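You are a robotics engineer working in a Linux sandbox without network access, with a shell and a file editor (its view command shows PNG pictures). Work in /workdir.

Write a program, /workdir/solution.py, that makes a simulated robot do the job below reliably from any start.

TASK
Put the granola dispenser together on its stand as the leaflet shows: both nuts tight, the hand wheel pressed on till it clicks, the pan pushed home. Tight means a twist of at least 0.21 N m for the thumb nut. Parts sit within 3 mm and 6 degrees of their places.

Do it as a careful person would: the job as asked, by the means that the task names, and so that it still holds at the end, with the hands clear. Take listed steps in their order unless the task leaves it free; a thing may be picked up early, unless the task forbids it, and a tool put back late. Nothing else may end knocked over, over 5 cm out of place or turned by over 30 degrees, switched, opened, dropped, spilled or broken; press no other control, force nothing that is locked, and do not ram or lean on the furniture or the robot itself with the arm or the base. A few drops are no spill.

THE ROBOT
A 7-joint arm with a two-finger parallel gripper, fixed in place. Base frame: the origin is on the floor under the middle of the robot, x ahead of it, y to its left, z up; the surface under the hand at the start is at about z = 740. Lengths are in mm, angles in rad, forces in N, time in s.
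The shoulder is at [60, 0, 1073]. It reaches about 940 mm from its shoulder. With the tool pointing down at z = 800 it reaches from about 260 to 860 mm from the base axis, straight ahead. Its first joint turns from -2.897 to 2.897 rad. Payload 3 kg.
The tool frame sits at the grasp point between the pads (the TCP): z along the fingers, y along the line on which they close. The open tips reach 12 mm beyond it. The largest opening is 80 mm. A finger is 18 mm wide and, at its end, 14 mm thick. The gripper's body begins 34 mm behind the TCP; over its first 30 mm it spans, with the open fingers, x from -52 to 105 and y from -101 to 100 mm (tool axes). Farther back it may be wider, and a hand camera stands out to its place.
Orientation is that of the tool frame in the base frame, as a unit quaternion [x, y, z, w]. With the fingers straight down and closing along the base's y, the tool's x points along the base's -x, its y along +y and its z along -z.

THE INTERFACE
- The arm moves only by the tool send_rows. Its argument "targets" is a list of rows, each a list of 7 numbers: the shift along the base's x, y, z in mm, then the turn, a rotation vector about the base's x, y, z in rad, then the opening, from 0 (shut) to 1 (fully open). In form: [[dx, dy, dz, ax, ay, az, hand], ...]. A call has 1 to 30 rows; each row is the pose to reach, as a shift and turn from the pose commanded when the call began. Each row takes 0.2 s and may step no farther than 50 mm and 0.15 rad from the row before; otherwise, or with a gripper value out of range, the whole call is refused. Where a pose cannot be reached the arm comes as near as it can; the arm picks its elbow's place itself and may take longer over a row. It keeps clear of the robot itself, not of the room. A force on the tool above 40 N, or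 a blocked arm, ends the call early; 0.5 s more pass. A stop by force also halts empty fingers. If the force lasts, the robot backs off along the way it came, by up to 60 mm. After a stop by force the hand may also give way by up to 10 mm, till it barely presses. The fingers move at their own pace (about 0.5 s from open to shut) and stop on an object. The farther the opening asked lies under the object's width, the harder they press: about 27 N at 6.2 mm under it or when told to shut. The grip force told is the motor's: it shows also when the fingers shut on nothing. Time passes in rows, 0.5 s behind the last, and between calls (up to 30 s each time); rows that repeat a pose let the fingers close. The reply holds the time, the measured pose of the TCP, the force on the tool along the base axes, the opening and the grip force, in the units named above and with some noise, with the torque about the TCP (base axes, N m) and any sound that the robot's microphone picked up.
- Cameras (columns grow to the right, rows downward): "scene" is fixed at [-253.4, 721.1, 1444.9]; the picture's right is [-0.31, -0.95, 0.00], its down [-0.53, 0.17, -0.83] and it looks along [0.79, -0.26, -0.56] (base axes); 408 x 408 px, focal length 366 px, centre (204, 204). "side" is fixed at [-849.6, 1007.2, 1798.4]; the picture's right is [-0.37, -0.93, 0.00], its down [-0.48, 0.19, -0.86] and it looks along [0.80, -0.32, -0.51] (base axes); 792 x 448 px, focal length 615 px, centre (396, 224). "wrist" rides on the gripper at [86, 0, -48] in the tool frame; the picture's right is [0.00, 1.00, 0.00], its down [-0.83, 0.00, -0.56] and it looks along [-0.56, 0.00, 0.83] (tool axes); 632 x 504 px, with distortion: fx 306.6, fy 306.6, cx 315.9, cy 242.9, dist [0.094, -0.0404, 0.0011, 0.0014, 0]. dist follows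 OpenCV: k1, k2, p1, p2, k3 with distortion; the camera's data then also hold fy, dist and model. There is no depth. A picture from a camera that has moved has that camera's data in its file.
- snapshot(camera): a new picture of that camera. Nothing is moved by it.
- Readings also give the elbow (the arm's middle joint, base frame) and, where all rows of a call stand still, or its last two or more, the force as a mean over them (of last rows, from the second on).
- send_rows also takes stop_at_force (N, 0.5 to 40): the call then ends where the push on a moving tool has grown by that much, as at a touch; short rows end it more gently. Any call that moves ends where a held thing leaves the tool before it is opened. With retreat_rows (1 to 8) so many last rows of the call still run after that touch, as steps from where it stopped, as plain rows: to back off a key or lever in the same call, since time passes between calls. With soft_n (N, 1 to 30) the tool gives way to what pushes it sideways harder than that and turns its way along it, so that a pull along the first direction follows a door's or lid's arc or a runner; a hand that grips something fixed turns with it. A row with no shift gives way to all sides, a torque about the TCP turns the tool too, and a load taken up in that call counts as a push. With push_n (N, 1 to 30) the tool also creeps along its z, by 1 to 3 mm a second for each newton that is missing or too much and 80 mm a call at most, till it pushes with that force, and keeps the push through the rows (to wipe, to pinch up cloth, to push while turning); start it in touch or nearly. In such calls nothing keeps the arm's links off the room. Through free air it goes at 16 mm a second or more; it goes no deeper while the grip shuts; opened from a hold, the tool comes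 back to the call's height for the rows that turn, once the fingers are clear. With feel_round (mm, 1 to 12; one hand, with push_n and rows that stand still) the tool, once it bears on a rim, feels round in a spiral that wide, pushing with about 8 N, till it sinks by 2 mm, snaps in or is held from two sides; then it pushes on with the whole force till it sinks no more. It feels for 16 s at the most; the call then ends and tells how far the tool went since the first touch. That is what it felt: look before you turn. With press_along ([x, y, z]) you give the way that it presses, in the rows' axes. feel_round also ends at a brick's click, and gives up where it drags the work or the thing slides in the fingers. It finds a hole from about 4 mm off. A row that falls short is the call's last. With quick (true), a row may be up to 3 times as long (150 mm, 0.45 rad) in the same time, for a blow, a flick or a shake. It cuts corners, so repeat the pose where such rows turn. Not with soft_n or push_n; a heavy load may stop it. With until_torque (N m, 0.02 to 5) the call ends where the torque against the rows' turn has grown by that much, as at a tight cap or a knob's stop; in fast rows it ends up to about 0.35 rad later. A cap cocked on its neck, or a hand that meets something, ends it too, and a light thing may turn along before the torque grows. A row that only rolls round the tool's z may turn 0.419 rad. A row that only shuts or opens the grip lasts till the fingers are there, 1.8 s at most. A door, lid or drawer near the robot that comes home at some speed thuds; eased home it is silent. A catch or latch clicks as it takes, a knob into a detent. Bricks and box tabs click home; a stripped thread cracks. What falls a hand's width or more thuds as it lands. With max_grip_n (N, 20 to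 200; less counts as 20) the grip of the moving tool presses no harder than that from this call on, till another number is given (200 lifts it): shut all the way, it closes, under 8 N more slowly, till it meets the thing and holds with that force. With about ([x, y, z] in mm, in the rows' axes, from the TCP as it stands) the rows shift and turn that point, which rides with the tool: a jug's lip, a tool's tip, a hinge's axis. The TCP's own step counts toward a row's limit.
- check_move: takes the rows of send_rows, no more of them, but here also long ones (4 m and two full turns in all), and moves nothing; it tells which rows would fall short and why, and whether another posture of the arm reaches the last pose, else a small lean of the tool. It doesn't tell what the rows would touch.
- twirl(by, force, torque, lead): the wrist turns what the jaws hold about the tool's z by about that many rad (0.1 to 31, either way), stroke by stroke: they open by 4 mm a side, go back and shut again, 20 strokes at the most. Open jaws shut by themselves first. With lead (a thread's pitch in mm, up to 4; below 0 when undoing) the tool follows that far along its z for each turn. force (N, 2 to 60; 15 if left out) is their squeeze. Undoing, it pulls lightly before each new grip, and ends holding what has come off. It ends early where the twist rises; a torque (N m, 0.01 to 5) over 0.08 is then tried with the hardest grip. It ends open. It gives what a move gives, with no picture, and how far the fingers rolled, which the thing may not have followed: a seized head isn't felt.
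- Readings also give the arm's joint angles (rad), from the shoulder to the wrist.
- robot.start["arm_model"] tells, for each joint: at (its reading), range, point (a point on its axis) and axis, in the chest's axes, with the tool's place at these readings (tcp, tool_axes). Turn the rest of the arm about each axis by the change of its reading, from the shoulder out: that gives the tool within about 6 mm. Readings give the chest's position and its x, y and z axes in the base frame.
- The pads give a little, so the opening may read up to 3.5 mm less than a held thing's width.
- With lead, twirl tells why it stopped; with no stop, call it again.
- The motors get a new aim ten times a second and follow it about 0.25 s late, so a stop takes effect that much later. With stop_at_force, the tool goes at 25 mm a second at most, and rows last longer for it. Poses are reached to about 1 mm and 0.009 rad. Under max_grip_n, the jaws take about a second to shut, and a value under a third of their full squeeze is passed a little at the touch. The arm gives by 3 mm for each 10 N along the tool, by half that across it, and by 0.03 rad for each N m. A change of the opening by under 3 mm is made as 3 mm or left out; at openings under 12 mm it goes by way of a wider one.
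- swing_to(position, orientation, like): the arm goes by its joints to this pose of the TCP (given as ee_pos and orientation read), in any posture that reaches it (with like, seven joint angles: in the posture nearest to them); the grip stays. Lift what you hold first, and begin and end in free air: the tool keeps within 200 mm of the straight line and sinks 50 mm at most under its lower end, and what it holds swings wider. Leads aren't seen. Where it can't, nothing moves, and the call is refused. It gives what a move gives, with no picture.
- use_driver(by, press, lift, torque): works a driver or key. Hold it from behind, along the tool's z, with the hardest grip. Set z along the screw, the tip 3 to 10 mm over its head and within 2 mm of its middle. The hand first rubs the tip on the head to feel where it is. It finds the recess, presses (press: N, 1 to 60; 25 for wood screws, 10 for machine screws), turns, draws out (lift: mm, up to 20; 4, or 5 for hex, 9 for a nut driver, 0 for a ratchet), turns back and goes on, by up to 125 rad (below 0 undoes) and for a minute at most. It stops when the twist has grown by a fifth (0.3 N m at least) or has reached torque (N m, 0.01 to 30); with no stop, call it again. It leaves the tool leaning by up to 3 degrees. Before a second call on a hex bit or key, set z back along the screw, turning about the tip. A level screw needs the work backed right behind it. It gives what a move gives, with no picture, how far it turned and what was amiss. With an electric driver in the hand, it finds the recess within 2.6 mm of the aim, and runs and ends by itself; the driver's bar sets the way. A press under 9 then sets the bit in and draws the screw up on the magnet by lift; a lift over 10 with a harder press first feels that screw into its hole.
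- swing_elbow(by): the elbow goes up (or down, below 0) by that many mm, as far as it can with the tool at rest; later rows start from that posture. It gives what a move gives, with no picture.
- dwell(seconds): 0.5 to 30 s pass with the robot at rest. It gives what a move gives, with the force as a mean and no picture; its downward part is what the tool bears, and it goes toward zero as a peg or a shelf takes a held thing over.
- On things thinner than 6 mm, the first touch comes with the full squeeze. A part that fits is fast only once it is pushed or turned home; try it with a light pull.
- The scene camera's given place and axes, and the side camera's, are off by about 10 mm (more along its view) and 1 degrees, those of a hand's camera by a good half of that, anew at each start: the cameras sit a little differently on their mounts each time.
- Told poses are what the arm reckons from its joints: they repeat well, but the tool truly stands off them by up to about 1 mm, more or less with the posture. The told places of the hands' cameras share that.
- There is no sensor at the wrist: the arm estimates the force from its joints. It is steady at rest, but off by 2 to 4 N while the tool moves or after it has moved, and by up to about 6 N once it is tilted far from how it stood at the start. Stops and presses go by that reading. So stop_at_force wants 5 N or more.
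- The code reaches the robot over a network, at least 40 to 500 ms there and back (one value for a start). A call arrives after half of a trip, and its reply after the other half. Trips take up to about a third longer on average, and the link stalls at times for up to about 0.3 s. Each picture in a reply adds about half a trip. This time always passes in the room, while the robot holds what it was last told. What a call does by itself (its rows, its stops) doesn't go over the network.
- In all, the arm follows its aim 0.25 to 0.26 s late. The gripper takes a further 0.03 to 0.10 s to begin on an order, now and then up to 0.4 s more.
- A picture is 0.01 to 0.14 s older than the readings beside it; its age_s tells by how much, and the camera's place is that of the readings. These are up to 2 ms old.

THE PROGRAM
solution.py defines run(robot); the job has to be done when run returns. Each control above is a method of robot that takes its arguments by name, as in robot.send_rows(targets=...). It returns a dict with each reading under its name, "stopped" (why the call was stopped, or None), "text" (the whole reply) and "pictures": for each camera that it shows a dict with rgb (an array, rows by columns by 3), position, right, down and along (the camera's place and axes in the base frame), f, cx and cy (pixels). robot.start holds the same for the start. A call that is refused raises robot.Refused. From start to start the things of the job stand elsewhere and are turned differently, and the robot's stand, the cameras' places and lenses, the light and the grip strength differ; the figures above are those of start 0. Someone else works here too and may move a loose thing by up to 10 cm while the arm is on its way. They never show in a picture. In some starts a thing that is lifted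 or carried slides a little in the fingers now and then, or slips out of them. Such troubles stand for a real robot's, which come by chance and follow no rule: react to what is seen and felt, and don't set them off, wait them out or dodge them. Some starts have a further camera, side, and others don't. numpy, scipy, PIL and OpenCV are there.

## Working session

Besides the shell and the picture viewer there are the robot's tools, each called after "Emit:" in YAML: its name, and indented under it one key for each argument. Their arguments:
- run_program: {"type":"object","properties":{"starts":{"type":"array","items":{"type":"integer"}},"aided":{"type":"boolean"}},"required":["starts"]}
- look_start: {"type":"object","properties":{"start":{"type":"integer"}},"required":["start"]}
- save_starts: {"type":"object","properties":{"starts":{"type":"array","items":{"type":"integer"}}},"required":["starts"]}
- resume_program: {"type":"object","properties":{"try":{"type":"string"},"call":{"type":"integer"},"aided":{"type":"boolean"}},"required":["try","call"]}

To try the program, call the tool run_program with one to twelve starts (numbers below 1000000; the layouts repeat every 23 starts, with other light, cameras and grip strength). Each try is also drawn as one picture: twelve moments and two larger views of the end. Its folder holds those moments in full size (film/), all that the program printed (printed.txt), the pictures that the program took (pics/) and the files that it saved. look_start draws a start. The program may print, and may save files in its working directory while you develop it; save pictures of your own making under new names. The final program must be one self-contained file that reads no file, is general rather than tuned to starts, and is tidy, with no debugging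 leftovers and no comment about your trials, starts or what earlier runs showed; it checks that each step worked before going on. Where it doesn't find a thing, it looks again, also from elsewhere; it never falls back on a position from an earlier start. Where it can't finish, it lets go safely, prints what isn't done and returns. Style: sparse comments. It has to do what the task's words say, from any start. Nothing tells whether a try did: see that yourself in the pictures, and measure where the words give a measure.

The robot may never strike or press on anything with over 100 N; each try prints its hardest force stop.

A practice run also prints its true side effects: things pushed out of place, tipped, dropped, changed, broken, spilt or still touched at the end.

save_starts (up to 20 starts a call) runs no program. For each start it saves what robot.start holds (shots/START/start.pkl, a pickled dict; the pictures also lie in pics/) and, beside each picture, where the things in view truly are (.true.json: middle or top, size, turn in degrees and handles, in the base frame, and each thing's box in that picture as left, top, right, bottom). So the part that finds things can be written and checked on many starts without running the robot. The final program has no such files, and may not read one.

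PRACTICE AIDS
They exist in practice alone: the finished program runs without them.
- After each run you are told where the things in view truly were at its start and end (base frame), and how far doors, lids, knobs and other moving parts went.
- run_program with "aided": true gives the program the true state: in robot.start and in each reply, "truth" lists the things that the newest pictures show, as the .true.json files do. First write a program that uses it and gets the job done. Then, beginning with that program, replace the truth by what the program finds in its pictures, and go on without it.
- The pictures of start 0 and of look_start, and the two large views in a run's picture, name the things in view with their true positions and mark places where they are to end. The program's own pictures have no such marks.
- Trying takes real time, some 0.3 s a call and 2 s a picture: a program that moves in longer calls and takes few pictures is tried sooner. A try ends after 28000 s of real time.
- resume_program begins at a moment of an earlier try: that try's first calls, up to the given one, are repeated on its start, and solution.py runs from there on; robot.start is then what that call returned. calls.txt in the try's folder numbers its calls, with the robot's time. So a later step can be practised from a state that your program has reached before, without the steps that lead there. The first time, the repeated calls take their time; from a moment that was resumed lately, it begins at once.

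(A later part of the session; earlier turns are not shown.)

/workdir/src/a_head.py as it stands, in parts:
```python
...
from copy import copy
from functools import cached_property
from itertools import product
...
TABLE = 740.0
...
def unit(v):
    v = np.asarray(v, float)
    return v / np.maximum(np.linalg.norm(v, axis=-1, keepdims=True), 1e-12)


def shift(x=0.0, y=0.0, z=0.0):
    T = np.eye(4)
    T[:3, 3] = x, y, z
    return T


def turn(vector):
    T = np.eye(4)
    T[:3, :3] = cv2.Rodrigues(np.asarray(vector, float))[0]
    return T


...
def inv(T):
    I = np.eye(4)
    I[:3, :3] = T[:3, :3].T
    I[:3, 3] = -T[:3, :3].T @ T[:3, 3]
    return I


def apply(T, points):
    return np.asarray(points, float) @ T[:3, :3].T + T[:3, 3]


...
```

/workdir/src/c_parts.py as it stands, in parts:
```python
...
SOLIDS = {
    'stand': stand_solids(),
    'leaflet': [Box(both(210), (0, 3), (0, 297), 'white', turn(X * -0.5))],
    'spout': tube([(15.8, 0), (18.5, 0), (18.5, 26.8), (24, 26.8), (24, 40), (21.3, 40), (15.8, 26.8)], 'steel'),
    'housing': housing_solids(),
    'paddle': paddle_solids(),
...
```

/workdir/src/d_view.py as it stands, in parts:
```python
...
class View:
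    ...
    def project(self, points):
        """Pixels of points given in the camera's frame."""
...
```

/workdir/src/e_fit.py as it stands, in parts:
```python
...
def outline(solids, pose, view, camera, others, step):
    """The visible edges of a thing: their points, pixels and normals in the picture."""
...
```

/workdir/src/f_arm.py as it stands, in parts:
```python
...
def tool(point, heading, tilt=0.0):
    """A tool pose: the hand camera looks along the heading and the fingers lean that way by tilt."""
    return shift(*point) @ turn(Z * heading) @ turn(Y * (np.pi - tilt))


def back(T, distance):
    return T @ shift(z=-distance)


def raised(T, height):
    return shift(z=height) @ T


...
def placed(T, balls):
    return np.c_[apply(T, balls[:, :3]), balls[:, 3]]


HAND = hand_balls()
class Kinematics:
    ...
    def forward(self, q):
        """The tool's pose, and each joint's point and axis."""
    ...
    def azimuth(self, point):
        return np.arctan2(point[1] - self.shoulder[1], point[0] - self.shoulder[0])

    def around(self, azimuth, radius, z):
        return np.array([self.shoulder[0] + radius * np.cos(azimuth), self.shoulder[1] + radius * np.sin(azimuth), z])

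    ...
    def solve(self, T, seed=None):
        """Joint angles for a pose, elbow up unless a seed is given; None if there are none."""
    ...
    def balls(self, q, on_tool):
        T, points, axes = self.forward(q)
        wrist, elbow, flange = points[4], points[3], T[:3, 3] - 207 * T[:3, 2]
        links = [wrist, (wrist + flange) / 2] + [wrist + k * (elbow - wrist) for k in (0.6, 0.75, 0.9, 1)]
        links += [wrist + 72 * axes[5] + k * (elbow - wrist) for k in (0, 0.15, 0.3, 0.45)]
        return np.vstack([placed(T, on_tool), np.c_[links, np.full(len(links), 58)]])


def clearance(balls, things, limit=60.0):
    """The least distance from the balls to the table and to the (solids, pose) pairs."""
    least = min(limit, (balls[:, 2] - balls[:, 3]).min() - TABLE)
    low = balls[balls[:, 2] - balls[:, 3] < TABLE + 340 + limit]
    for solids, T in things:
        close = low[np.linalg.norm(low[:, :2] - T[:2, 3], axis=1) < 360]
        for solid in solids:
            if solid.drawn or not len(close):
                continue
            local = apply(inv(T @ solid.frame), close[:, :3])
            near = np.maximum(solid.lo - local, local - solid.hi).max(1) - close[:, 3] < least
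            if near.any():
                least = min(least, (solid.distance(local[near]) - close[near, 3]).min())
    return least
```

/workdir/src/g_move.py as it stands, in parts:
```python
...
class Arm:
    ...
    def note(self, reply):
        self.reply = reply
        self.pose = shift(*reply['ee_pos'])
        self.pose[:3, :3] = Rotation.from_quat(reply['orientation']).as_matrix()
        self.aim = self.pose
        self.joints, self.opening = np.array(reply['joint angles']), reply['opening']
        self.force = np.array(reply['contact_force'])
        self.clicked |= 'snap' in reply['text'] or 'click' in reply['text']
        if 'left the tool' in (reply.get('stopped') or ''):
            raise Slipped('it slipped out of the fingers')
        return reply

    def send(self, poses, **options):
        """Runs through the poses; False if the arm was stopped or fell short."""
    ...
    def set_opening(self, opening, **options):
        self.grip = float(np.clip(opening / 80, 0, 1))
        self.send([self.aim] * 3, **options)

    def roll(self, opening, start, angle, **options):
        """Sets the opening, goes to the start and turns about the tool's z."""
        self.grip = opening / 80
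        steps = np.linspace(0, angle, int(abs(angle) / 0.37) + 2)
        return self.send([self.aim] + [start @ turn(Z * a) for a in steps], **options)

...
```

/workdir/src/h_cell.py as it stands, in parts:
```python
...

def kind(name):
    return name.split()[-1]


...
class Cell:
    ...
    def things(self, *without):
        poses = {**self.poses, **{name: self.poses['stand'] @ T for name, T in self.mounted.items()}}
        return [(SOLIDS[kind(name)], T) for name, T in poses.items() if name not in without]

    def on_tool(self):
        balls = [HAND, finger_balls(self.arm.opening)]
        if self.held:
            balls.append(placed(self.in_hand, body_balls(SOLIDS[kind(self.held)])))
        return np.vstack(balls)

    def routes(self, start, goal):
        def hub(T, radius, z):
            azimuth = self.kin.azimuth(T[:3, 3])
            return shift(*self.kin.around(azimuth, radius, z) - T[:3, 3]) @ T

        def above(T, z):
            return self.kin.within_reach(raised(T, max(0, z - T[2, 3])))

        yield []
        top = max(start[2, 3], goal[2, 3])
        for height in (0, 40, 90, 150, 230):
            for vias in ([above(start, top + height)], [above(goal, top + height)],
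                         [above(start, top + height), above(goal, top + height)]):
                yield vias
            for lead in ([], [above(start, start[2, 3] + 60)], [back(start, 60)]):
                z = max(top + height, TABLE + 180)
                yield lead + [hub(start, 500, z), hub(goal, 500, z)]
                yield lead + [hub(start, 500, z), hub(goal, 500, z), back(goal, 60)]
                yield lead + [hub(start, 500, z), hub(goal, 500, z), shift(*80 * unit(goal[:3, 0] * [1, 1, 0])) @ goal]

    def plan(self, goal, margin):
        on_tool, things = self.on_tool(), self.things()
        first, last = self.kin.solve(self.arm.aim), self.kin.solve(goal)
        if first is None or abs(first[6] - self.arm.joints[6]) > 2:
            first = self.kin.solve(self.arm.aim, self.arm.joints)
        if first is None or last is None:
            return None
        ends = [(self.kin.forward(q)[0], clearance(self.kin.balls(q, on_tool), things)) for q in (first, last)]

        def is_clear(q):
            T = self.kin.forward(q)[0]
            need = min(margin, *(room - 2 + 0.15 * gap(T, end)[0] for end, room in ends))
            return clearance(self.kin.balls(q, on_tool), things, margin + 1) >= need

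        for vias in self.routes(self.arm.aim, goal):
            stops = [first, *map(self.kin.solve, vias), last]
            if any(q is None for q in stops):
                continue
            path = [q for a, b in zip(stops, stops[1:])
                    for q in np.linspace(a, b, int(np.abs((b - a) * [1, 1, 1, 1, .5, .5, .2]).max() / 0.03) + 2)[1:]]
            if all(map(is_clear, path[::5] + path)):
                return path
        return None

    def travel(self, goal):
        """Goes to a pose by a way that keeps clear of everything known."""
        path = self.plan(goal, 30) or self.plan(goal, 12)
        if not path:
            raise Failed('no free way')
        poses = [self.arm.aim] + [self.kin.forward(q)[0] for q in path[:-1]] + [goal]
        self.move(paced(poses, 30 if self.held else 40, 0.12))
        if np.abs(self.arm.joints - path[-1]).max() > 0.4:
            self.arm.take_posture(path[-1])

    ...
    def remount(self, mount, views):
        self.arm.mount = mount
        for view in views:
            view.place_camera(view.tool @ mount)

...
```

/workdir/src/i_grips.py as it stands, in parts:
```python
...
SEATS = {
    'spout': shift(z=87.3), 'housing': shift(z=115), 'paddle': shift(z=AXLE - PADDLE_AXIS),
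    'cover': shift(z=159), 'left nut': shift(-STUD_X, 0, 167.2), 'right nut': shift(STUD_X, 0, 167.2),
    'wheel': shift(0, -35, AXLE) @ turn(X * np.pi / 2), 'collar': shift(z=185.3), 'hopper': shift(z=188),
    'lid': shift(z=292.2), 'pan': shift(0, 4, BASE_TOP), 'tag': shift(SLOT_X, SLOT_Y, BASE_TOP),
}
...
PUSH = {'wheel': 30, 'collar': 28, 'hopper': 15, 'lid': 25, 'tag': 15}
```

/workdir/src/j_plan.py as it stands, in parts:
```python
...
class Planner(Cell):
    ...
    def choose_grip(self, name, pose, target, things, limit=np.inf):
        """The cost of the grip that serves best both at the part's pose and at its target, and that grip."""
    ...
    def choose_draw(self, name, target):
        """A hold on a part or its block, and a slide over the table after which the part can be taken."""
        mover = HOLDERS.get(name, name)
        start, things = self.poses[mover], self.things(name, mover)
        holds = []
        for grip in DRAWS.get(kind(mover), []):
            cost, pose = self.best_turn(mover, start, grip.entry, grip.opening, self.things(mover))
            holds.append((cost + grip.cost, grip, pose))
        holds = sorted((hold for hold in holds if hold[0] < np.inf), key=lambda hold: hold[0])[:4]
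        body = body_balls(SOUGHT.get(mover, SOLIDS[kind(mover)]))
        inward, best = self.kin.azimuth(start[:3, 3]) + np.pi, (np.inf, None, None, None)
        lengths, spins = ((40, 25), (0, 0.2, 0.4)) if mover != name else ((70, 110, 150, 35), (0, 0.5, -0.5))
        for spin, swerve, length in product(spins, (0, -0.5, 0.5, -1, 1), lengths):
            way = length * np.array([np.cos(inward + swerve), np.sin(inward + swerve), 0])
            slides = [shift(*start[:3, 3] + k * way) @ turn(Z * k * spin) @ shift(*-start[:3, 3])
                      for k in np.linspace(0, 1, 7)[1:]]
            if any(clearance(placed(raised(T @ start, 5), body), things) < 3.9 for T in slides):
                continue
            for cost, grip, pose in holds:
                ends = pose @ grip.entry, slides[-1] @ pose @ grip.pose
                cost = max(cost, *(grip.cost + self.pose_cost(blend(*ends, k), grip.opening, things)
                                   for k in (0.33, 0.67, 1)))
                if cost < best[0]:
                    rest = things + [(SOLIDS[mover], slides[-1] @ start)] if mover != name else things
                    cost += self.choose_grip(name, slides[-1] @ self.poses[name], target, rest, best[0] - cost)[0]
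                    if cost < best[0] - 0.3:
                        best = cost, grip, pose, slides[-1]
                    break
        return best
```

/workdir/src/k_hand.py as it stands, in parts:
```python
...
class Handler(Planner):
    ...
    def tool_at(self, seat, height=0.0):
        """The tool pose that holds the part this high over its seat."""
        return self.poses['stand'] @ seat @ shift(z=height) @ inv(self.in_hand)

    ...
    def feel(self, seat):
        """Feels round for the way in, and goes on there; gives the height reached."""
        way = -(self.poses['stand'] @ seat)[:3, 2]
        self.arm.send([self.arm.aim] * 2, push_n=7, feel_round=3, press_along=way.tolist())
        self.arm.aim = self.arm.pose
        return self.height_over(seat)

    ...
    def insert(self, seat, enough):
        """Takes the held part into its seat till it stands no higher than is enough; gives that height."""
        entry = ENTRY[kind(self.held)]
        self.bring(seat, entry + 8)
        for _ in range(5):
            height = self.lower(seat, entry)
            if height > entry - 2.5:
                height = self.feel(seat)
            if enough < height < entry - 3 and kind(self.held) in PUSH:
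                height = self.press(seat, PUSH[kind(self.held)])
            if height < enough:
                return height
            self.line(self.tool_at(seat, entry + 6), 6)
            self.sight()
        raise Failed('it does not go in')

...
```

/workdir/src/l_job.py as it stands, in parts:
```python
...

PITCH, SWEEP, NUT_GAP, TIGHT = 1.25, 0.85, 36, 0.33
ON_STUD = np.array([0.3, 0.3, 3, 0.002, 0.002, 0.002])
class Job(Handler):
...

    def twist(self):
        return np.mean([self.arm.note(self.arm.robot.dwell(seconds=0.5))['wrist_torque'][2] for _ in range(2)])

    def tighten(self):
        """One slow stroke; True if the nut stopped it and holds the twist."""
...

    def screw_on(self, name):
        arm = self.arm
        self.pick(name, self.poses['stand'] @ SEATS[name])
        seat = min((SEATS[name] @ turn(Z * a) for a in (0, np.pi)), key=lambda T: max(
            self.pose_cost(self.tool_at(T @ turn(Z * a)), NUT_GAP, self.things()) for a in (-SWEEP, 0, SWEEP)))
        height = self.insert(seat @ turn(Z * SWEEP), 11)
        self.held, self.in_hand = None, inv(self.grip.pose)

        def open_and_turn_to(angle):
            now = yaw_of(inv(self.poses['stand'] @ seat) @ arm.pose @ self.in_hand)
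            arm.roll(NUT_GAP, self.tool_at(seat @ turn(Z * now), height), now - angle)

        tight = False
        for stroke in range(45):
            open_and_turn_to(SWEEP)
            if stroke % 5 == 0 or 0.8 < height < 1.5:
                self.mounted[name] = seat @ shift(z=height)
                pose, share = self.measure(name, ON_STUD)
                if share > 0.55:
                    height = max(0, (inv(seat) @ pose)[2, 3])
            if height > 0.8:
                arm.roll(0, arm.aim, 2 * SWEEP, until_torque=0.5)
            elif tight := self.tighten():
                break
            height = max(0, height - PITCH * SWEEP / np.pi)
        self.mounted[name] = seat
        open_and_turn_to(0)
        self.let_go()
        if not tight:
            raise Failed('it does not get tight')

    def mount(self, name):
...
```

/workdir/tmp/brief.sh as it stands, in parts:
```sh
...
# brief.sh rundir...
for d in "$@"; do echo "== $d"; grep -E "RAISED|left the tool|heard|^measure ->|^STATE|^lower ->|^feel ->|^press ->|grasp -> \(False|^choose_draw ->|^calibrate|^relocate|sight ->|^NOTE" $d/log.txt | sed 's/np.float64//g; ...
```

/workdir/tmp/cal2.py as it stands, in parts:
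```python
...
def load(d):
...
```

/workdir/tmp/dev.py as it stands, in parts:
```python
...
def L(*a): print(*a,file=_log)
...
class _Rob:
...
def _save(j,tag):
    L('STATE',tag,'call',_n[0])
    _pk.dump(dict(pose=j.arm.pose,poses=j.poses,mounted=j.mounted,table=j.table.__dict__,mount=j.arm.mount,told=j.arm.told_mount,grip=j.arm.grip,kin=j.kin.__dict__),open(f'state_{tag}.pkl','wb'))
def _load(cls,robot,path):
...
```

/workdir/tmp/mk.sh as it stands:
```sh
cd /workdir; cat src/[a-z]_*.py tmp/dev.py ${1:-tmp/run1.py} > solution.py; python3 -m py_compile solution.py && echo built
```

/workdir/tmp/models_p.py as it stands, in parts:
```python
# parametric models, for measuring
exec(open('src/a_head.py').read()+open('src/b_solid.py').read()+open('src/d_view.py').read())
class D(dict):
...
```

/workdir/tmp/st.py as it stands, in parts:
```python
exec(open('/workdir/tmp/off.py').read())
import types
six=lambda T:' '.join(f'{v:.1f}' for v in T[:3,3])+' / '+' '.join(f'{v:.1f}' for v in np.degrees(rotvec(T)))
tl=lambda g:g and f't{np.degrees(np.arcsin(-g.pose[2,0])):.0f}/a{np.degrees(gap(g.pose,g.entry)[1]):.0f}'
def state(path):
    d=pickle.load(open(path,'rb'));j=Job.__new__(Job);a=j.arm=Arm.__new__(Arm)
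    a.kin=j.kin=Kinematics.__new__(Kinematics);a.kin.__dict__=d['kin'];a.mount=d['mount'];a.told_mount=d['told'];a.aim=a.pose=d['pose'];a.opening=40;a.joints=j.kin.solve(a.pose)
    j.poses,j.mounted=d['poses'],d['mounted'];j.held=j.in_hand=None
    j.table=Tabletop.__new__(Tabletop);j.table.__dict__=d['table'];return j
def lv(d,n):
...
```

```bash
cd /workdir; cat > tmp/ed.py <<'E'
def sub(f,a,b):
    f='/workdir/'+f;s=open(f).read();assert s.count(a)==1,(f,a,s.count(a));open(f,'w').write(s.replace(a,b))
E
python3 - <<'E'
exec(open('/workdir/tmp/ed.py').read())
sub('src/f_arm.py','''def clearance(balls, things, limit=60.0):
    """The least distance from the balls to the table and to the (solids, pose) pairs."""
    least = min(limit, (balls[:, 2] - balls[:, 3]).min() - TABLE)''','''def clearance(balls, things, limit=60.0, floor=TABLE):
    """The least distance from the balls to the floor and to the (solids, pose) pairs."""
    least = min(limit, (balls[:, 2] - balls[:, 3]).min() - floor)''')
sub('src/j_plan.py',"clearance(placed(raised(T @ start, 5), body), things) < 3.9","clearance(placed(T @ start, body), things, 5, 0) < 4")
sub('src/k_hand.py',"""            if height > entry - 2.5:
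                height = self.feel(seat)
""","""            if height > (entry - 3 if kind(self.held) in PUSH else enough):
                height = self.feel(seat)
""")
s=open('/workdir/src/l_job.py').read()
a=s.index('    def twist(self)');b=s.index('    def screw_on')
s=s[:a]+'''    def tighten(self, idle):
        """One slow stroke; True if the nut stopped it, and then took the twist over the idle reading."""
        arm = self.arm
        arm.set_opening(0)
        if arm.send([arm.aim @ turn(Z * a) for a in np.linspace(0, 1.35, 28)[1:]], until_torque=0.28):
            return False
        for _ in range(7):
            arm.send([arm.aim @ turn(Z * 0.045)])
            if arm.twist - idle > TIGHT:
                return True
        return False

'''+s[b:]
open('/workdir/src/l_job.py','w').write(s)
sub('src/l_job.py',"1.25, 0.85, 36, 0.33","1.25, 0.85, 36, 0.4")
sub('src/l_job.py',"        tight = False\n","        tight, idle = False, []\n")
sub('src/l_job.py',"if stroke % 5 == 0 or 0.8 < height < 1.5:","if stroke % 5 == 0:")
sub('src/l_job.py',"""            if height > 0.8:
                arm.roll(0, arm.aim, 2 * SWEEP, until_torque=0.5)
            elif tight := self.tighten():""","""            if height > 0.9:
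                arm.roll(0, arm.aim, 2 * SWEEP, until_torque=0.5)
                idle.append(arm.twist)
            elif tight := self.tighten(np.median(idle or [0])):""")
sub('src/g_move.py',"self.force = np.array(reply['contact_force'])","self.force, self.twist = np.array(reply['contact_force']), reply['wrist_torque'][2]")
E
cat > tmp/run2.py <<'E'

def run(robot):
    j=_load(Job,_Rob(robot),STATE)
    try:
        for n in SEATS:
            if n not in j.mounted: j.mount(n);_save(j,n.replace(' ',''))
        j.travel(tool(j.kin.around(j.kin.azimuth(j.poses['stand'][:3,3]),400,TABLE+370),j.kin.azimuth(j.poses['stand'][:3,3])))
        print('done')
    except Exception: L(_tb.format_exc());print('failed',_tb.format_exc()[-200:])
E
cat > tmp/rs.sh <<'E'
# rs.sh rundir tag [runfile]
cd /workdir; (cat ${3:-tmp/run2.py}; echo "STATE='/workdir/runs/$1/state_$2.pkl'") > tmp/_r.py; bash tmp/mk.sh tmp/_r.py; grep "STATE $2 " runs/$1/log.txt
E
bash tmp/rs.sh 016_start29 lid
```

```text
built
STATE lid call 337
```

Emit:
resume_program:
  try: "016_start29"
  call: 337

```text
start 29: the program ran to its end; ended at 730 s after 22 calls; force stops 0; side effects: granola pan is still touched; picture: runs/017_start29/film.png
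truly, at the start (base frame, mm): steel spout middle [560.0, 102.0, 760.0], turned -61.0 degrees; wheel housing middle [611.0, 344.0, 762.0], turned -117.0 degrees; housing cover middle [732.0, 358.0, 760.0], turned -93.0 degrees; paddle wheel middle [735.0, 232.0, 761.0], turned -89.0 degrees; sealing collar middle [512.0, -54.0, 751.0], turned -56.0 degrees; clear hopper middle [867.0, -159.0, 799.0], turned -80.0 degrees; hopper lid middle [797.0, -316.0, 756.0], turned -81.0 degrees; spill pan middle [832.0, 395.0, 748.0], turned 0.0 degrees; granola name tag middle [841.0, 242.0, 764.0], turned -87.0 degrees; thumb nut middle [514.0, -246.0, 747.0], turned -81.0 degrees; thumb nut middle [523.0, -319.0, 747.0], turned -65.0 degrees; black hand wheel middle [631.0, -201.0, 753.0], turned -125.0 degrees
truly, at the end (base frame, mm): steel spout middle [735.0, 29.0, 847.0], turned -31.0 degrees; wheel housing middle [735.0, 30.0, 877.0], turned -90.0 degrees; housing cover middle [736.0, 29.0, 919.0], turned -90.0 degrees; paddle wheel middle [727.0, 30.0, 892.0], turned -90.0 degrees; sealing collar middle [736.0, 30.0, 937.0], turned -57.0 degrees; clear hopper middle [736.0, 31.0, 984.0], turned 0.0 degrees; hopper lid middle [736.0, 30.0, 1048.0], turned -51.0 degrees; spill pan middle [763.0, 398.0, 807.0], turned 0.0 degrees; granola name tag middle [841.0, 242.0, 764.0], turned -87.0 degrees; thumb nut middle [735.0, 94.0, 915.0], turned -163.0 degrees; thumb nut middle [735.0, -34.0, 915.0], turned 91.0 degrees; black hand wheel middle [688.0, 30.0, 892.0], turned -90.0 degrees; card block middle [841.0, 242.0, 747.0], turned -87.0 degrees; granola dispenser leaflet middle [1016.0, 336.0, 873.0], turned -92.0 degrees
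failed  self.travel(self.tool_at(seat, height + 25))
    ~~~~~~~~~~~^^^^^^^^^^^^^^^^^^^^^^^^^^^^^^^^^
  File "solution.py", line 983, in travel
    raise Failed('no free way')
<run_path>.Failed: no free way
```

```bash
cd /workdir; cat > tmp/p2.py <<'E'
exec(open('/workdir/tmp/st.py').read())
for r in('016_start1','016_start29','016_start25','015_start0'):
    j=state(f'runs/{r}/state_lid.pkl');S=j.poses['stand'];seat=shift(y=-40)@SEATS['pan']
    t=time.time();c,g,P,sl=j.choose_draw('pan',S@seat);pose=sl@j.poses.pop('pan')
    c,g,P=j.choose_grip('pan',pose,S@seat,j.things());print(r,c,tl(g),time.time()-t)
    j.held,j.in_hand,j.arm.opening='pan',inv(g.pose),27;j.arm.aim=raised(P@g.pose,59);j.arm.joints=j.kin.solve(j.arm.aim)
    for h in(39.5,30,20):
        goal=j.tool_at(seat,h);q=j.kin.solve(goal);print(h,clearance(j.kin.balls(q,j.on_tool()),j.things()),[bool(j.plan(goal,m)) for m in(30,12)],end=' ')
        for d in(60,90,130):
            out=shift(*d*unit(goal[:3,0]*[1,1,0]))@goal
            print(d,round(clearance(j.kin.balls(j.kin.solve(out),j.on_tool()),j.things())),[bool(j.plan(out,m)) for m in(30,12)],end=' ')
        print()
E
python3 tmp/p2.py
```

```text
016_start1 4.405651581900364 t20/a0 7.0224809646606445
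39.5 12.116445429505717 [False, True] 60 27 [False, True] 90 28 [False, True] 130 46 [False, True] 
30 15.184920746737365 [False, True] 60 19 [False, True] 90 21 [False, True] 130 36 [False, True] 
20 12.635540430550547 [False, False] 60 13 [False, True] 90 16 [False, True] 130 26 [False, True] 
016_start29 4.149476347680034 t20/a0 7.297744989395142
39.5 12.108970158389354 [False, False] 60 26 [False, False] 90 28 [False, True] 130 46 [False, True] 
30 15.176345934615757 [False, False] 60 19 [False, False] 90 21 [False, True] 130 36 [False, True] 
20 12.638431582281912 [False, False] 60 12 [False, False] 90 16 [False, False] 130 26 [False, True] 
016_start25 4.2915918097181445 t20/a0 4.66180157661438
39.5 12.11645504897956 [False, True] 60 27 [False, True] 90 28 [False, True] 130 46 [True, True] 
30 15.185111715526208 [False, True] 60 19 [False, True] 90 21 [False, True] 130 37 [True, True] 
20 12.635550697493086 [False, False] 60 13 [False, True] 90 16 [False, True] 130 27 [False, True] 
015_start0 4.26919993216793 t20/a0 8.065927982330322
39.5 12.116005622112691 [False, True] 60 26 [False, True] 90 28 [False, True] 130 47 [True, True] 
30 15.18486144245962 [False, True] 60 19 [False, True] 90 21 [False, True] 130 37 [True, True] 
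20 12.635402657933554 [False, False] 60 13 [False, True] 90 16 [False, True] 130 27 [True, True] 
```

```bash
cd /workdir; python3 - <<'E'
exec(open('/workdir/tmp/ed.py').read())
s=open('/workdir/src/h_cell.py').read()
a=s.index('        yield []\n');b=s.index('    def plan(')
s=s[:a]+'''        def exits(T):
            return T, raised(T, 60), back(T, 60), shift(*140 * unit(T[:3, 0] * [1, 1, 0])) @ T

        yield []
        top = max(start[2, 3], goal[2, 3])
        for z in top + np.array([0, 40, 90, 150, 230]):
            yield from ([above(start, z)], [above(goal, z)], [above(start, z), above(goal, z)])
            for a, b in product(exits(start), exits(goal)):
                yield [a, hub(a, 500, max(z, TABLE + 180)), hub(b, 500, max(z, TABLE + 180)), b]
                yield [a, above(a, z), above(b, z), b]

'''+s[b:]
a=s.index('        for vias in self.routes(');b=s.index('    def travel(')
s=s[:a]+'''        @cache
        def leg(a, b):
            path = list(np.linspace(a, b, int(np.abs(np.subtract(b, a) * JOINT_WEIGHTS).max() / 0.03) + 2)[1:])
            return path if all(map(is_clear, path[::-5] + path)) else None

        for vias in self.routes(start, goal):
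            stops = [first, *(self.kin.solve(T) for T in vias if T is not start and T is not goal), last]
            if all(q is not None for q in stops):
                legs = list(zip(map(tuple, stops), map(tuple, stops[1:])))
                if all(leg(a, b) for a, b in legs):
                    return [q for a, b in legs for q in leg(a, b)]
        return None

'''+s[b:]
s=s.replace('''        on_tool, things = self.on_tool(), self.things()
        first, last = self.kin.solve(self.arm.aim), self.kin.solve(goal)''','''        start, on_tool, things = self.arm.aim, self.on_tool(), self.things()
        first, last = self.kin.solve(start), self.kin.solve(goal)''').replace("self.kin.solve(self.arm.aim, self.arm.joints)","self.kin.solve(start, self.arm.joints)")
s=s.replace("def kind(name):","JOINT_WEIGHTS = np.array([1, 1, 1, 1, 0.5, 0.5, 0.2])\n\n\ndef kind(name):")
open('/workdir/src/h_cell.py','w').write(s)
sub('src/a_head.py',"import cached_property","import cache, cached_property")
E
time python3 tmp/p2.py | cut -c1-60; bash tmp/rs.sh 016_start29 lid
```

```text
016_start1 4.405651581900364 t20/a0 6.7686607837677
39.5 12.116445429505717 [False, True] 60 27 [False, True] 90
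30 15.184920746737365 [False, True] 60 19 [False, True] 90 2
20 12.635540430550547 [False, False] 60 13 [False, True] 90 
016_start29 4.149476347680034 t20/a0 6.459529638290405
39.5 12.108970158389354 [False, False] 60 26 [False, True] 9
30 15.176345934615757 [False, False] 60 19 [False, True] 90 
20 12.638431582281912 [False, False] 60 12 [False, False] 90
016_start25 4.2915918097181445 t20/a0 4.685548543930054
39.5 12.11645504897956 [False, True] 60 27 [True, True] 90 2
30 15.185111715526208 [False, True] 60 19 [True, True] 90 21
20 12.635550697493086 [False, True] 60 13 [False, True] 90 1
015_start0 4.26919993216793 t20/a0 6.1445066928863525
39.5 12.116005622112691 [False, True] 60 26 [True, True] 90 
30 15.18486144245962 [False, True] 60 19 [True, True] 90 21 
20 12.635402657933554 [False, True] 60 13 [False, True] 90 1
built
STATE lid call 337
real	2m47.217s
user	2m46.980s
sys	0m0.060s
```

Emit:
resume_program:
  try: "016_start29"
  call: 337

```text
start 29: the program ran to its end; ended at 728 s after 22 calls; force stops 0; side effects: granola pan is still touched; picture: runs/018_start29/film.png
truly, at the start (base frame, mm): steel spout middle [560.0, 102.0, 760.0], turned -61.0 degrees; wheel housing middle [611.0, 344.0, 762.0], turned -117.0 degrees; housing cover middle [732.0, 358.0, 760.0], turned -93.0 degrees; paddle wheel middle [735.0, 232.0, 761.0], turned -89.0 degrees; sealing collar middle [512.0, -54.0, 751.0], turned -56.0 degrees; clear hopper middle [867.0, -159.0, 799.0], turned -80.0 degrees; hopper lid middle [797.0, -316.0, 756.0], turned -81.0 degrees; spill pan middle [832.0, 395.0, 748.0], turned 0.0 degrees; granola name tag middle [841.0, 242.0, 764.0], turned -87.0 degrees; thumb nut middle [514.0, -246.0, 747.0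], turned -81.0 degrees; thumb nut middle [523.0, -319.0, 747.0], turned -65.0 degrees; black hand wheel middle [631.0, -201.0, 753.0], turned -125.0 degrees
truly, at the end (base frame, mm): wheel housing middle [735.0, 30.0, 877.0], turned -90.0 degrees; housing cover middle [736.0, 29.0, 919.0], turned -90.0 degrees; sealing collar middle [736.0, 30.0, 937.0], turned -57.0 degrees; clear hopper middle [736.0, 31.0, 984.0], turned 0.0 degrees; hopper lid middle [736.0, 30.0, 1048.0], turned -51.0 degrees; spill pan middle [763.0, 396.0, 807.0], turned 0.0 degrees; granola name tag middle [841.0, 242.0, 764.0], turned -87.0 degrees; thumb nut middle [735.0, 94.0, 915.0], turned -163.0 degrees; thumb nut middle [735.0, -34.0, 915.0], turned 91.0 degrees; black hand wheel middle [688.0, 30.0, 892.0], turned -90.0 degrees; card block middle [841.0, 242.0, 747.0], turned -87.0 degrees; granola dispenser leaflet middle [1016.0, 336.0, 873.0], turned -92.0 degrees
failed  self.travel(self.tool_at(seat, height + 25))
    ~~~~~~~~~~~^^^^^^^^^^^^^^^^^^^^^^^^^^^^^^^^^
  File "solution.py", line 988, in travel
    raise Failed('no free way')
<run_path>.Failed: no free way
```

```bash
cd /workdir; cat > tmp/p2.py <<'E'
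exec(open('/workdir/tmp/st.py').read())
for r in('016_start29',):
    j=state(f'runs/{r}/state_lid.pkl');S=j.poses['stand'];seat=shift(y=-40)@SEATS['pan']
    t=time.time();c,g,P,sl=j.choose_draw('pan',S@seat);pose=sl@j.poses.pop('pan')
    c,g,P=j.choose_grip('pan',pose,S@seat,j.things());print(r,c,tl(g),time.time()-t)
    j.held,j.in_hand,j.arm.opening='pan',inv(g.pose),27;j.arm.aim=raised(P@g.pose,59);j.arm.joints=j.kin.solve(j.arm.aim)
    goal=j.tool_at(seat,39.5);out=shift(*140*unit(goal[:3,0]*[1,1,0]))@goal
    for q in np.linspace(j.kin.solve(out),j.kin.solve(goal),8):
        print(six(inv(S)@j.kin.forward(q)[0]@j.in_hand),round(clearance(j.kin.balls(q,j.on_tool()),j.things()),1),q.round(2))
    for m in (30,12,5):
        t=time.time();p=j.plan(goal,m);print(m,p and len(p),time.time()-t)
E
python3 tmp/p2.py
```

```text
016_start29 4.149476347680034 t20/a0 5.514599323272705
-0.0 -176.1 46.3 / 0.0 -0.0 0.0 45.8 [ 0.17  0.32 -0.08  2.76  0.02 -0.28  0.08]
-1.7 -155.1 45.5 / -0.0 0.2 0.1 44.1 [ 0.16  0.35 -0.08  2.7   0.   -0.25  0.09]
-2.8 -134.4 45.0 / -0.0 0.3 0.1 28.9 [ 0.15  0.37 -0.07  2.63 -0.01 -0.21  0.1 ]
-3.4 -114.0 44.8 / -0.0 0.3 0.1 23.1 [ 0.13  0.4  -0.06  2.57 -0.03 -0.17  0.11]
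-3.5 -94.0 44.9 / -0.0 0.3 0.1 23.2 [ 0.12  0.43 -0.06  2.51 -0.05 -0.14  0.12]
-2.9 -74.3 45.3 / -0.0 0.3 0.1 23.8 [ 0.1   0.46 -0.05  2.44 -0.07 -0.1   0.13]
-1.8 -55.0 46.0 / -0.0 0.2 0.1 24.9 [ 0.09  0.48 -0.04  2.38 -0.09 -0.06  0.15]
0.0 -36.0 47.0 / -0.0 0.0 0.0 12.1 [ 0.08  0.51 -0.04  2.32 -0.11 -0.03  0.16]
30 None 2.00627064704895
12 None 2.321458339691162
5 83 1.3433887958526611
```

```bash
cd /workdir; python3 - <<'E'
exec(open('/workdir/tmp/ed.py').read())
sub('src/h_cell.py',"self.plan(goal, 30) or self.plan(goal, 12)","self.plan(goal, 30) or self.plan(goal, 14) or self.plan(goal, 6)")
E
bash tmp/rs.sh 016_start29 lid
```

```text
built
STATE lid call 337
```

Emit:
resume_program:
  try: "016_start29"
  call: 337

```text
start 29: the program ran to its end; ended at 868 s after 82 calls; force stops 0; side effects: none; picture: runs/019_start29/film.png
truly, at the start (base frame, mm): steel spout middle [560.0, 102.0, 760.0], turned -61.0 degrees; wheel housing middle [611.0, 344.0, 762.0], turned -117.0 degrees; housing cover middle [732.0, 358.0, 760.0], turned -93.0 degrees; paddle wheel middle [735.0, 232.0, 761.0], turned -89.0 degrees; sealing collar middle [512.0, -54.0, 751.0], turned -56.0 degrees; clear hopper middle [867.0, -159.0, 799.0], turned -80.0 degrees; hopper lid middle [797.0, -316.0, 756.0], turned -81.0 degrees; spill pan middle [832.0, 395.0, 748.0], turned 0.0 degrees; granola name tag middle [841.0, 242.0, 764.0], turned -87.0 degrees; thumb nut middle [514.0, -246.0, 747.0], turned -81.0 degrees; thumb nut middle [523.0, -319.0, 747.0], turned -65.0 degrees; black hand wheel middle [631.0, -201.0, 753.0], turned -125.0 degrees
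truly, at the end (base frame, mm): wheel housing middle [735.0, 30.0, 877.0], turned -90.0 degrees; housing cover middle [736.0, 29.0, 919.0], turned -90.0 degrees; paddle wheel middle [726.0, 30.0, 892.0], turned -89.0 degrees; sealing collar middle [736.0, 30.0, 937.0], turned -57.0 degrees; clear hopper middle [736.0, 31.0, 984.0], turned 0.0 degrees; hopper lid middle [736.0, 30.0, 1048.0], turned -51.0 degrees; spill pan middle [727.0, 30.0, 756.0], turned -90.0 degrees; granola name tag middle [673.0, 119.0, 772.0], turned -90.0 degrees; thumb nut middle [735.0, 94.0, 915.0], turned -163.0 degrees; thumb nut middle [735.0, -34.0, 915.0], turned 91.0 degrees; black hand wheel middle [687.0, 29.0, 892.0], turned -89.0 degrees
done
```

```bash
cd /workdir; sed -n '/^lower/,$p' runs/019_start29/log.txt | sed 's/T\[[^]]*\] //; s/np.float64//g; s/{.stop_at_force.: \([0-9]*\)}/f\1/' | grep -v "^sight$\|asm" | cut -c1-130
```

```text
lower 6.5
  #28 send_3  t747 p[636.9, 29.7, 772.8] F[-1.2, -0.8, 0.1] o27.7 g27.1 
  #29 send_11 f6 t750 p[637.0, 29.9, 764.1] F[-1.2, -1.9, 3.0] o27.7 g26.9 stopped in row 10: FORCE
  #30 send_4 f6 t751 p[637.0, 30.4, 764.0] F[-1.4, -2.0, 2.2] o27.7 g27.3 stopped in row 4: FORCE
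lower -> ((0.812035481243564), '-0.6 0.1 0.8 / -0.2 0.1 -0.1')
  #31 send_3  t753 p[636.9, 29.0, 764.1] F[-1.0, -2.3, 1.8] o34.7 g0.1 
  #32 send_3  t754 p[632.9, 30.0, 775.7] F[-0.7, -1.9, 2.0] o34.7 g0.0 
  #33 send_4  t755 p[619.0, 30.0, 812.5] F[-2.3, -1.0, 1.9] o34.7 g0.0 
  #34 send_3  t756 p[592.9, 29.6, 792.7] F[-1.2, -1.2, 0.8] o34.7 g0.1 
  #35 send_3  t758 p[592.8, 29.5, 792.8] F[-1.0, -0.9, 0.9] o0.0 g21.2 
  #36 send_4  t759 p[605.8, 29.7, 765.3] F[-0.7, -2.0, 0.6] o0.0 g21.1 
  #37 send_25 f10 t764 p[654.0, 29.8, 764.3] F[-2.5, -0.2, -0.2] o0.0 g21.1 stopped in row 23: FORCE
  #38 send_14 f28 t768 p[654.0, 31.0, 761.6] F[-3.9, -1.5, 1.2] o0.0 g21.3 stopped in row 12: FORCE
  #39 send_2  t768 p[652.8, 31.1, 761.3] F[-1.4, -1.3, 0.1] o0.0 g21.6 
  #40 send_3  t770 p[642.8, 30.1, 764.8] F[-2.0, -2.3, -0.5] o0.0 g21.5 
  #41 send_4  t771 p[626.2, 30.3, 801.9] F[-0.5, -0.5, 0.2] o0.0 g20.8 
  #42 send_3  t773 p[626.2, 30.3, 801.6] F[-0.5, -0.5, 0.2] o60.1 g0.1 
measure pan
    fit7 pan q0.86 d 0.2 -2.2 0.9 / -0.1 0.0 -0.0
measure -> ((0.86), '0.2 -2.2 0.9 / -0.1 0.0 -0.0')
STATE pan call 43
pick tag
choose_draw tag
choose_draw -> ((5.4), 't25/a0 w70')
grasp tag block
  #44 send_3  t782 p[626.2, 30.3, 801.6] F[-0.5, -0.5, 0.3] o79.9 g0.0 
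  #45 send_18  t789 p[816.6, 241.3, 811.2] F[-1.5, -2.0, 0.9] o79.9 g0.1 
    fit8 block+ q0.75 d 0.4 0.3 -0.0 / -0.0 0.0 0.4
    fit9 tag q0.56 d -0.0 0.4 -0.3 / -0.0 0.0 -1.1
  #47 send_3  t790 p[818.5, 240.5, 806.3] F[-1.3, -2.8, 1.9] o79.9 g0.1 
  #48 send_6 f8 t792 p[829.5, 240.9, 783.2] F[0.9, -2.1, -0.1] o79.9 g0.0 
  #49 send_12 f7 t795 p[842.2, 241.7, 756.4] F[-0.1, -1.3, 1.7] o79.9 g0.0 
  #50 send_3  t796 p[842.2, 241.6, 756.4] F[-0.1, -1.3, 1.9] o69.7 g26.8 
grasp -> (True, 't25/a0 w70')
  #51 send_6  t798 p[802.8, 250.6, 756.5] F[-0.8, -1.3, 1.3] o69.7 g26.4 
  #52 send_3  t800 p[802.9, 249.5, 756.7] F[-1.4, -2.1, 3.3] o79.7 g0.0 
  #53 send_6  t801 p[779.8, 238.5, 811.7] F[0.3, -1.6, -2.0] o79.7 g0.1 
grasp tag tag
  #54 send_3  t803 p[779.8, 238.7, 811.5] F[0.4, -1.7, -1.8] o19.6 g0.2 
  #55 send_19  t808 p[783.4, 292.4, 832.9] F[-1.2, -0.2, 0.4] o19.6 g0.1 
    fit10 block+ q0.86 d 0.7 -0.5 0.1 / -0.0 -0.0 -0.6
    fit11 tag q0.52 d -1.0 0.0 0.0 / -0.0 -0.0 -0.0
  #57 send_3  t809 p[783.2, 289.9, 828.2] F[-0.9, 0.6, 1.2] o19.6 g0.1 
  #58 send_5 f8 t811 p[788.5, 278.7, 807.2] F[-2.1, -2.2, 0.8] o19.6 g0.1 
  #59 send_13 f7 t814 p[795.4, 265.5, 781.1] F[-0.6, -0.5, -0.5] o19.6 g0.1 
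  #60 send_3  t816 p[795.3, 265.4, 781.1] F[-0.2, -1.5, -0.1] o4.0 g26.9 
grasp -> (True, 't-30/a0 w3.6')
  #61 send_4  t817 p[795.1, 265.4, 794.8] F[-0.3, -2.1, 0.0] o4.0 g26.8 
  #62 send_6  t819 p[794.9, 265.1, 839.5] F[-3.4, 0.2, 1.5] o4.0 g26.8 
  #63 send_22  t828 p[674.7, 135.0, 833.3] F[-1.4, -0.5, -0.1] o4.0 g26.7 
    fit12 tag q0.68 d 3.1 0.4 -5.8 / -0.2 -13.9 -0.0
sight -> in hand 3.1 0.4 -5.8 / -0.2 -13.9 -0.0 stand 736.1 29.9 739.8 / -0.2 0.2 -89.7
  #65 send_3  t832 p[673.0, 126.5, 817.4] F[2.2, -0.2, 0.3] o4.0 g27.4 
    fit14 tag q0.80 d 1.7 -0.3 -0.1 / -0.5 3.5 -0.1
sight -> in hand 4.8 0.1 -5.5 / -0.6 -10.4 -0.2 stand 735.8 30.0 739.4 / -0.2 0.2 -89.8
lower 16
  #67 send_3  t835 p[672.7, 131.5, 811.1] F[-0.7, -0.5, 0.9] o4.0 g27.0 
  #68 send_17 f6 t838 p[673.0, 131.4, 799.2] F[-1.4, -0.6, 0.4] o4.0 g27.3 stopped in row 12: FORCE
  #69 send_7 f6 t839 p[673.0, 131.2, 799.1] F[-1.7, -1.9, 0.2] o4.0 g26.9 stopped in row 2: FORCE
lower -> ((6.391087159554324), '0.3 -0.1 6.4 / 0.1 0.0 -0.1')
press 15
  #70 send_23 f15 t842 p[673.3, 131.6, 799.2] F[-0.8, -1.0, 1.7] o4.0 g27.0 stopped in row 9: FORCE
  #71 send_1  t843 p[673.4, 131.4, 799.1] F[-0.9, 0.4, 1.8] o4.0 g26.8 
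press -> 6.48942757577894
  #72 send_3  t844 p[673.5, 132.0, 814.6] F[-0.1, -0.2, 0.7] o4.0 g26.8 
    fit16 tag q0.74 d 2.1 -0.1 0.9 / -0.1 1.4 -0.0
sight -> in hand 6.7 -0.0 -4.2 / -0.7 -9.0 -0.2 stand 735.7 29.8 739.4 / -0.2 0.2 -89.9
lower 16
  #74 send_2  t846 p[672.8, 134.7, 810.3] F[0.1, -0.5, -0.5] o4.0 g26.8 
  #75 send_17 f6 t847 p[673.1, 134.7, 806.8] F[0.1, -0.4, 1.7] o4.0 g27.1 stopped in row 6: FORCE
  #76 send_14 f6 t849 p[673.7, 135.4, 805.9] F[-0.2, -0.5, 0.5] o4.0 g27.3 stopped in row 5: FORCE
lower -> ((14.579574453918724), '-0.4 0.5 14.6 / 0.1 -0.4 -0.4')
feel
  #77 send_2 {'push_n': 7, 'feel_round': 3} t856 p[672.2, 136.4, 788.2] F[-2.7, -0.8, 2.0] o4.0 g26.8 the tool went since the firs
feel -> ((-2.245077401065487), '0.7 -0.5 -2.2 / 0.7 -3.3 -0.5')
  #78 send_3  t858 p[672.3, 136.4, 788.1] F[-2.4, -0.7, 1.0] o13.0 g0.0 
  #79 send_3  t859 p[672.2, 141.6, 798.3] F[-2.3, -1.5, -1.0] o13.0 g0.1 
  #80 send_5  t860 p[671.8, 157.5, 835.6] F[-0.8, -2.5, -0.2] o13.0 g0.1 
measure tag
    fit19 tag q0.41 d -0.1 -0.3 0.5 / 0.3 -0.1 0.3
measure -> ((0.41), '-0.1 -0.3 0.5 / 0.3 -0.1 0.3')
STATE tag call 81
  #82 send_26  t868 p[460.7, 17.9, 1111.0] F[0.0, -1.3, 2.8] o13.0 g0.1 
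```

View /workdir/runs/019_start29/film.png

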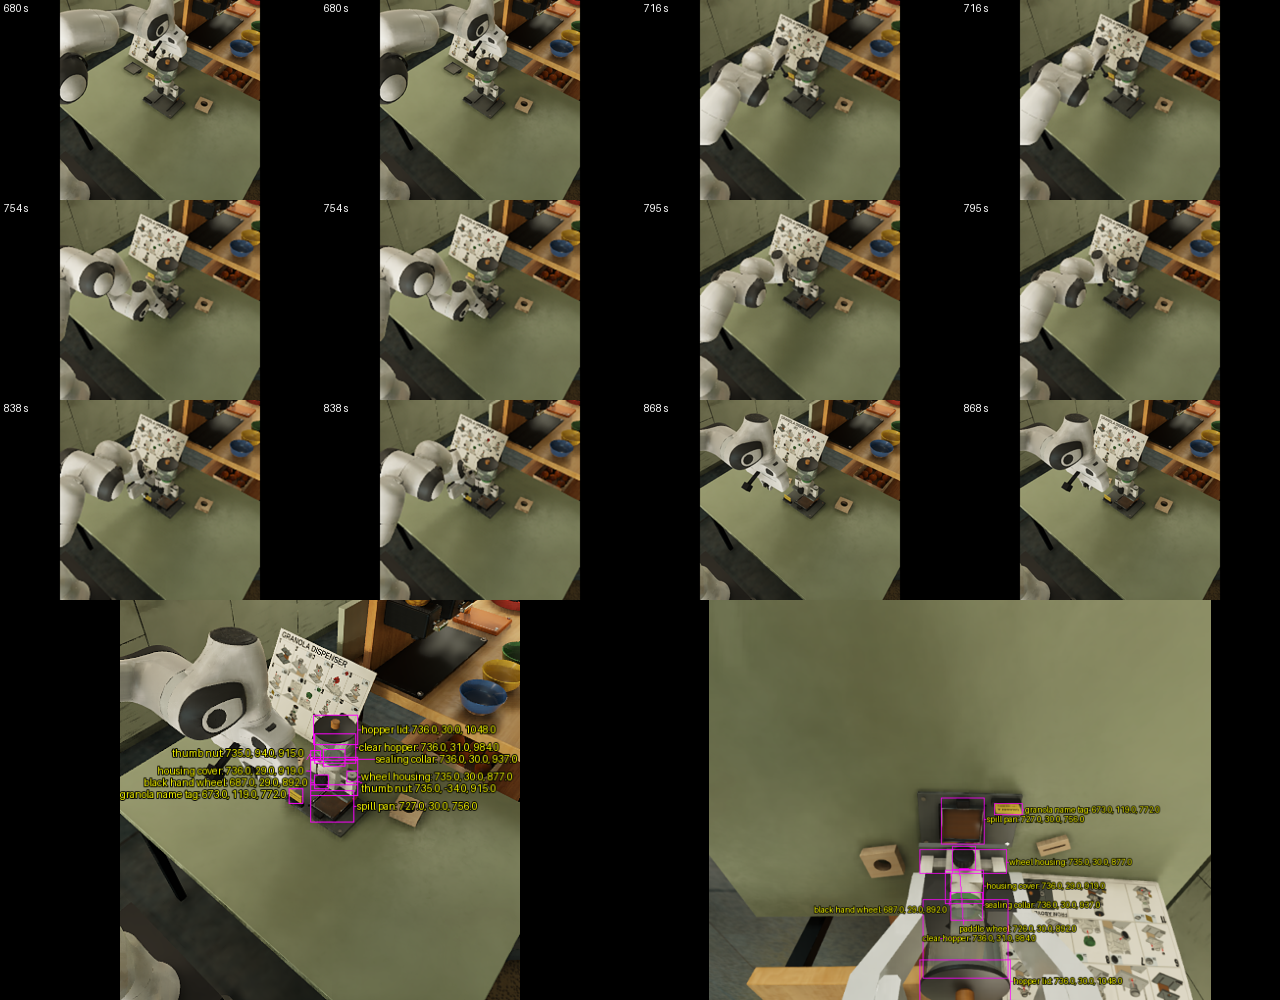

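```bash
cd /workdir; cat > tmp/p3.py <<'E'
exec(open('/workdir/tmp/st.py').read())
j=state('runs/019_start29/state_pan.pkl');S=j.poses['stand']
for y in(-78.8,-82):
  T=S@tool((0,y,25),np.pi/2,.44);b=j.kin.balls(j.kin.solve(T),HAND)
  print(y,{n:round(clearance(b,[(SOLIDS[kind(n)],S@P)],60,0),1) for n,P in j.mounted.items()},clearance(b,[(SOLIDS['stand'],S)],60,0))
F=pickle.load(open('runs/019_start29/fits.pkl','rb'))
ims=[]
for i in(2,4,7):
    v=lv('runs/019_start29',F[i][1]);c=v.project(apply(inv(v.camera)@S,[0,45,12]));k=4
    M=np.array([[-k,0,330+k*c[0]],[0,-k,170+k*c[1]]])
    im=cv2.warpAffine(((v.rgb[...,::-1]/255.)**.55*255).astype(np.uint8),M,(660,340),flags=cv2.INTER_CUBIC)
    for p in[(x,y,7.5) for x in(-44.6,44.6) for y in(44,49,54)]:
        u=v.project(apply(inv(v.camera)@S,p))@M[:,:2].T+M[:,2];cv2.circle(im,tuple(u.round().astype(int).tolist()),2,(255,0,255),-1)
    ims.append(im)
v=lv('runs/019_start29',F[19][1]);c=v.project(apply(inv(v.camera)@S,[-89,-62,25]));k=3
M=np.array([[-k,0,330+k*c[0]],[0,-k,170+k*c[1]]]);im=cv2.warpAffine(v.rgb[...,::-1],M,(660,340),flags=cv2.INTER_CUBIC)
for u in F[19][5]@M[:,:2].T+M[:,2]: cv2.circle(im,tuple(u.round().astype(int).tolist()),1,(255,0,255),-1)
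ims.append(im)
cv2.imwrite('tmp/a.png',np.vstack([np.hstack(ims[:2]),np.hstack(ims[2:])]))
E
python3 tmp/p3.py
```

```text
-78.8 {'spout': np.float64(30.9), 'housing': np.float64(31.5), 'paddle': np.float64(27.7), 'cover': np.float64(52.7), 'left nut': 60, 'right nut': 60, 'wheel': np.float64(15.6), 'collar': 60, 'hopper': 60, 'lid': 60, 'pan': np.float64(42.6)} 23.872969772149187
-82 {'spout': np.float64(34.0), 'housing': np.float64(34.4), 'paddle': np.float64(29.8), 'cover': np.float64(55.1), 'left nut': 60, 'right nut': 60, 'wheel': np.float64(17.7), 'collar': 60, 'hopper': 60, 'lid': 60, 'pan': np.float64(43.8)} 26.76801547090763
```

View /workdir/tmp/a.png

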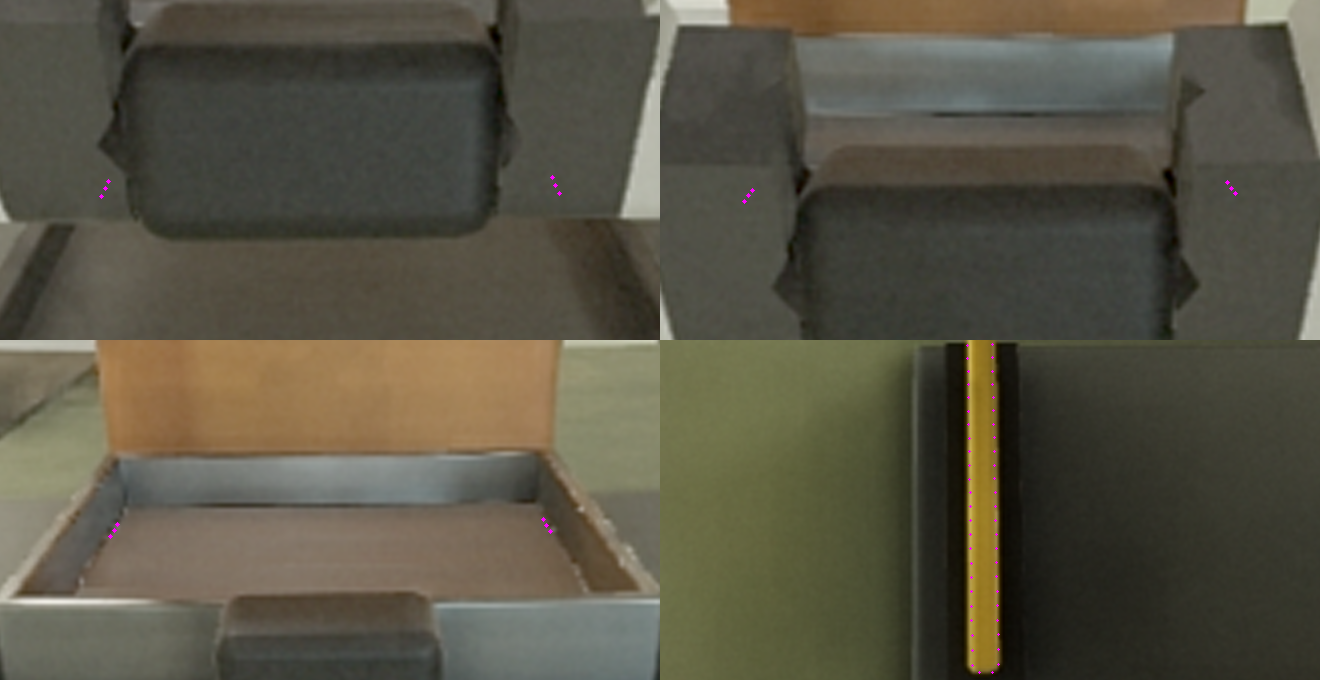

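```bash
cd /workdir; cat > tmp/p4.py <<'E'
exec(open('/workdir/tmp/st.py').read())
exec(open('/workdir/tmp/cal2.py').read().split("if __name__")[0].split('\n',1)[1])
V,m=load('runs/016_start29');j=state('runs/016_start29/state_survey.pkl');S=j.poses['stand'];j.remount(j.arm.mount,V)
ims=[]
for v,P,k in((V[4],[30,45,12],7),(V[5],[0,45,12],6),(V[6],[-30,45,12],7),(V[3],[-89,-62,20],7)):
    c=v.project(apply(inv(v.camera)@S,P))
    M=np.array([[-k,0,330+k*c[0]],[0,-k,200+k*c[1]]])
    im=cv2.warpAffine(((v.rgb[...,::-1]/255.)**.55*255).astype(np.uint8),M,(660,400),flags=cv2.INTER_CUBIC)
    for u in outline(SOLIDS['stand'],S,v,v.camera,[],4)[1]@M[:,:2].T+M[:,2]: cv2.circle(im,tuple(u.round().astype(int).tolist()),1,(255,0,255),-1)
    ims.append(im)
cv2.imwrite('tmp/a.png',np.vstack([np.hstack(ims[:2]),np.hstack(ims[2:])]))
E
python3 tmp/p4.py
```

```text
Traceback (most recent call last):
  File "/workdir/tmp/p4.py", line 3, in <module>
    V,m=load('runs/016_start29');j=state('runs/016_start29/state_survey.pkl');S=j.poses['stand'];j.remount(j.arm.mount,V)
        ~~~~^^^^^^^^^^^^^^^^^^^^
  File "<string>", line 7, in load
TypeError: 'NoneType' object is not subscriptable
```

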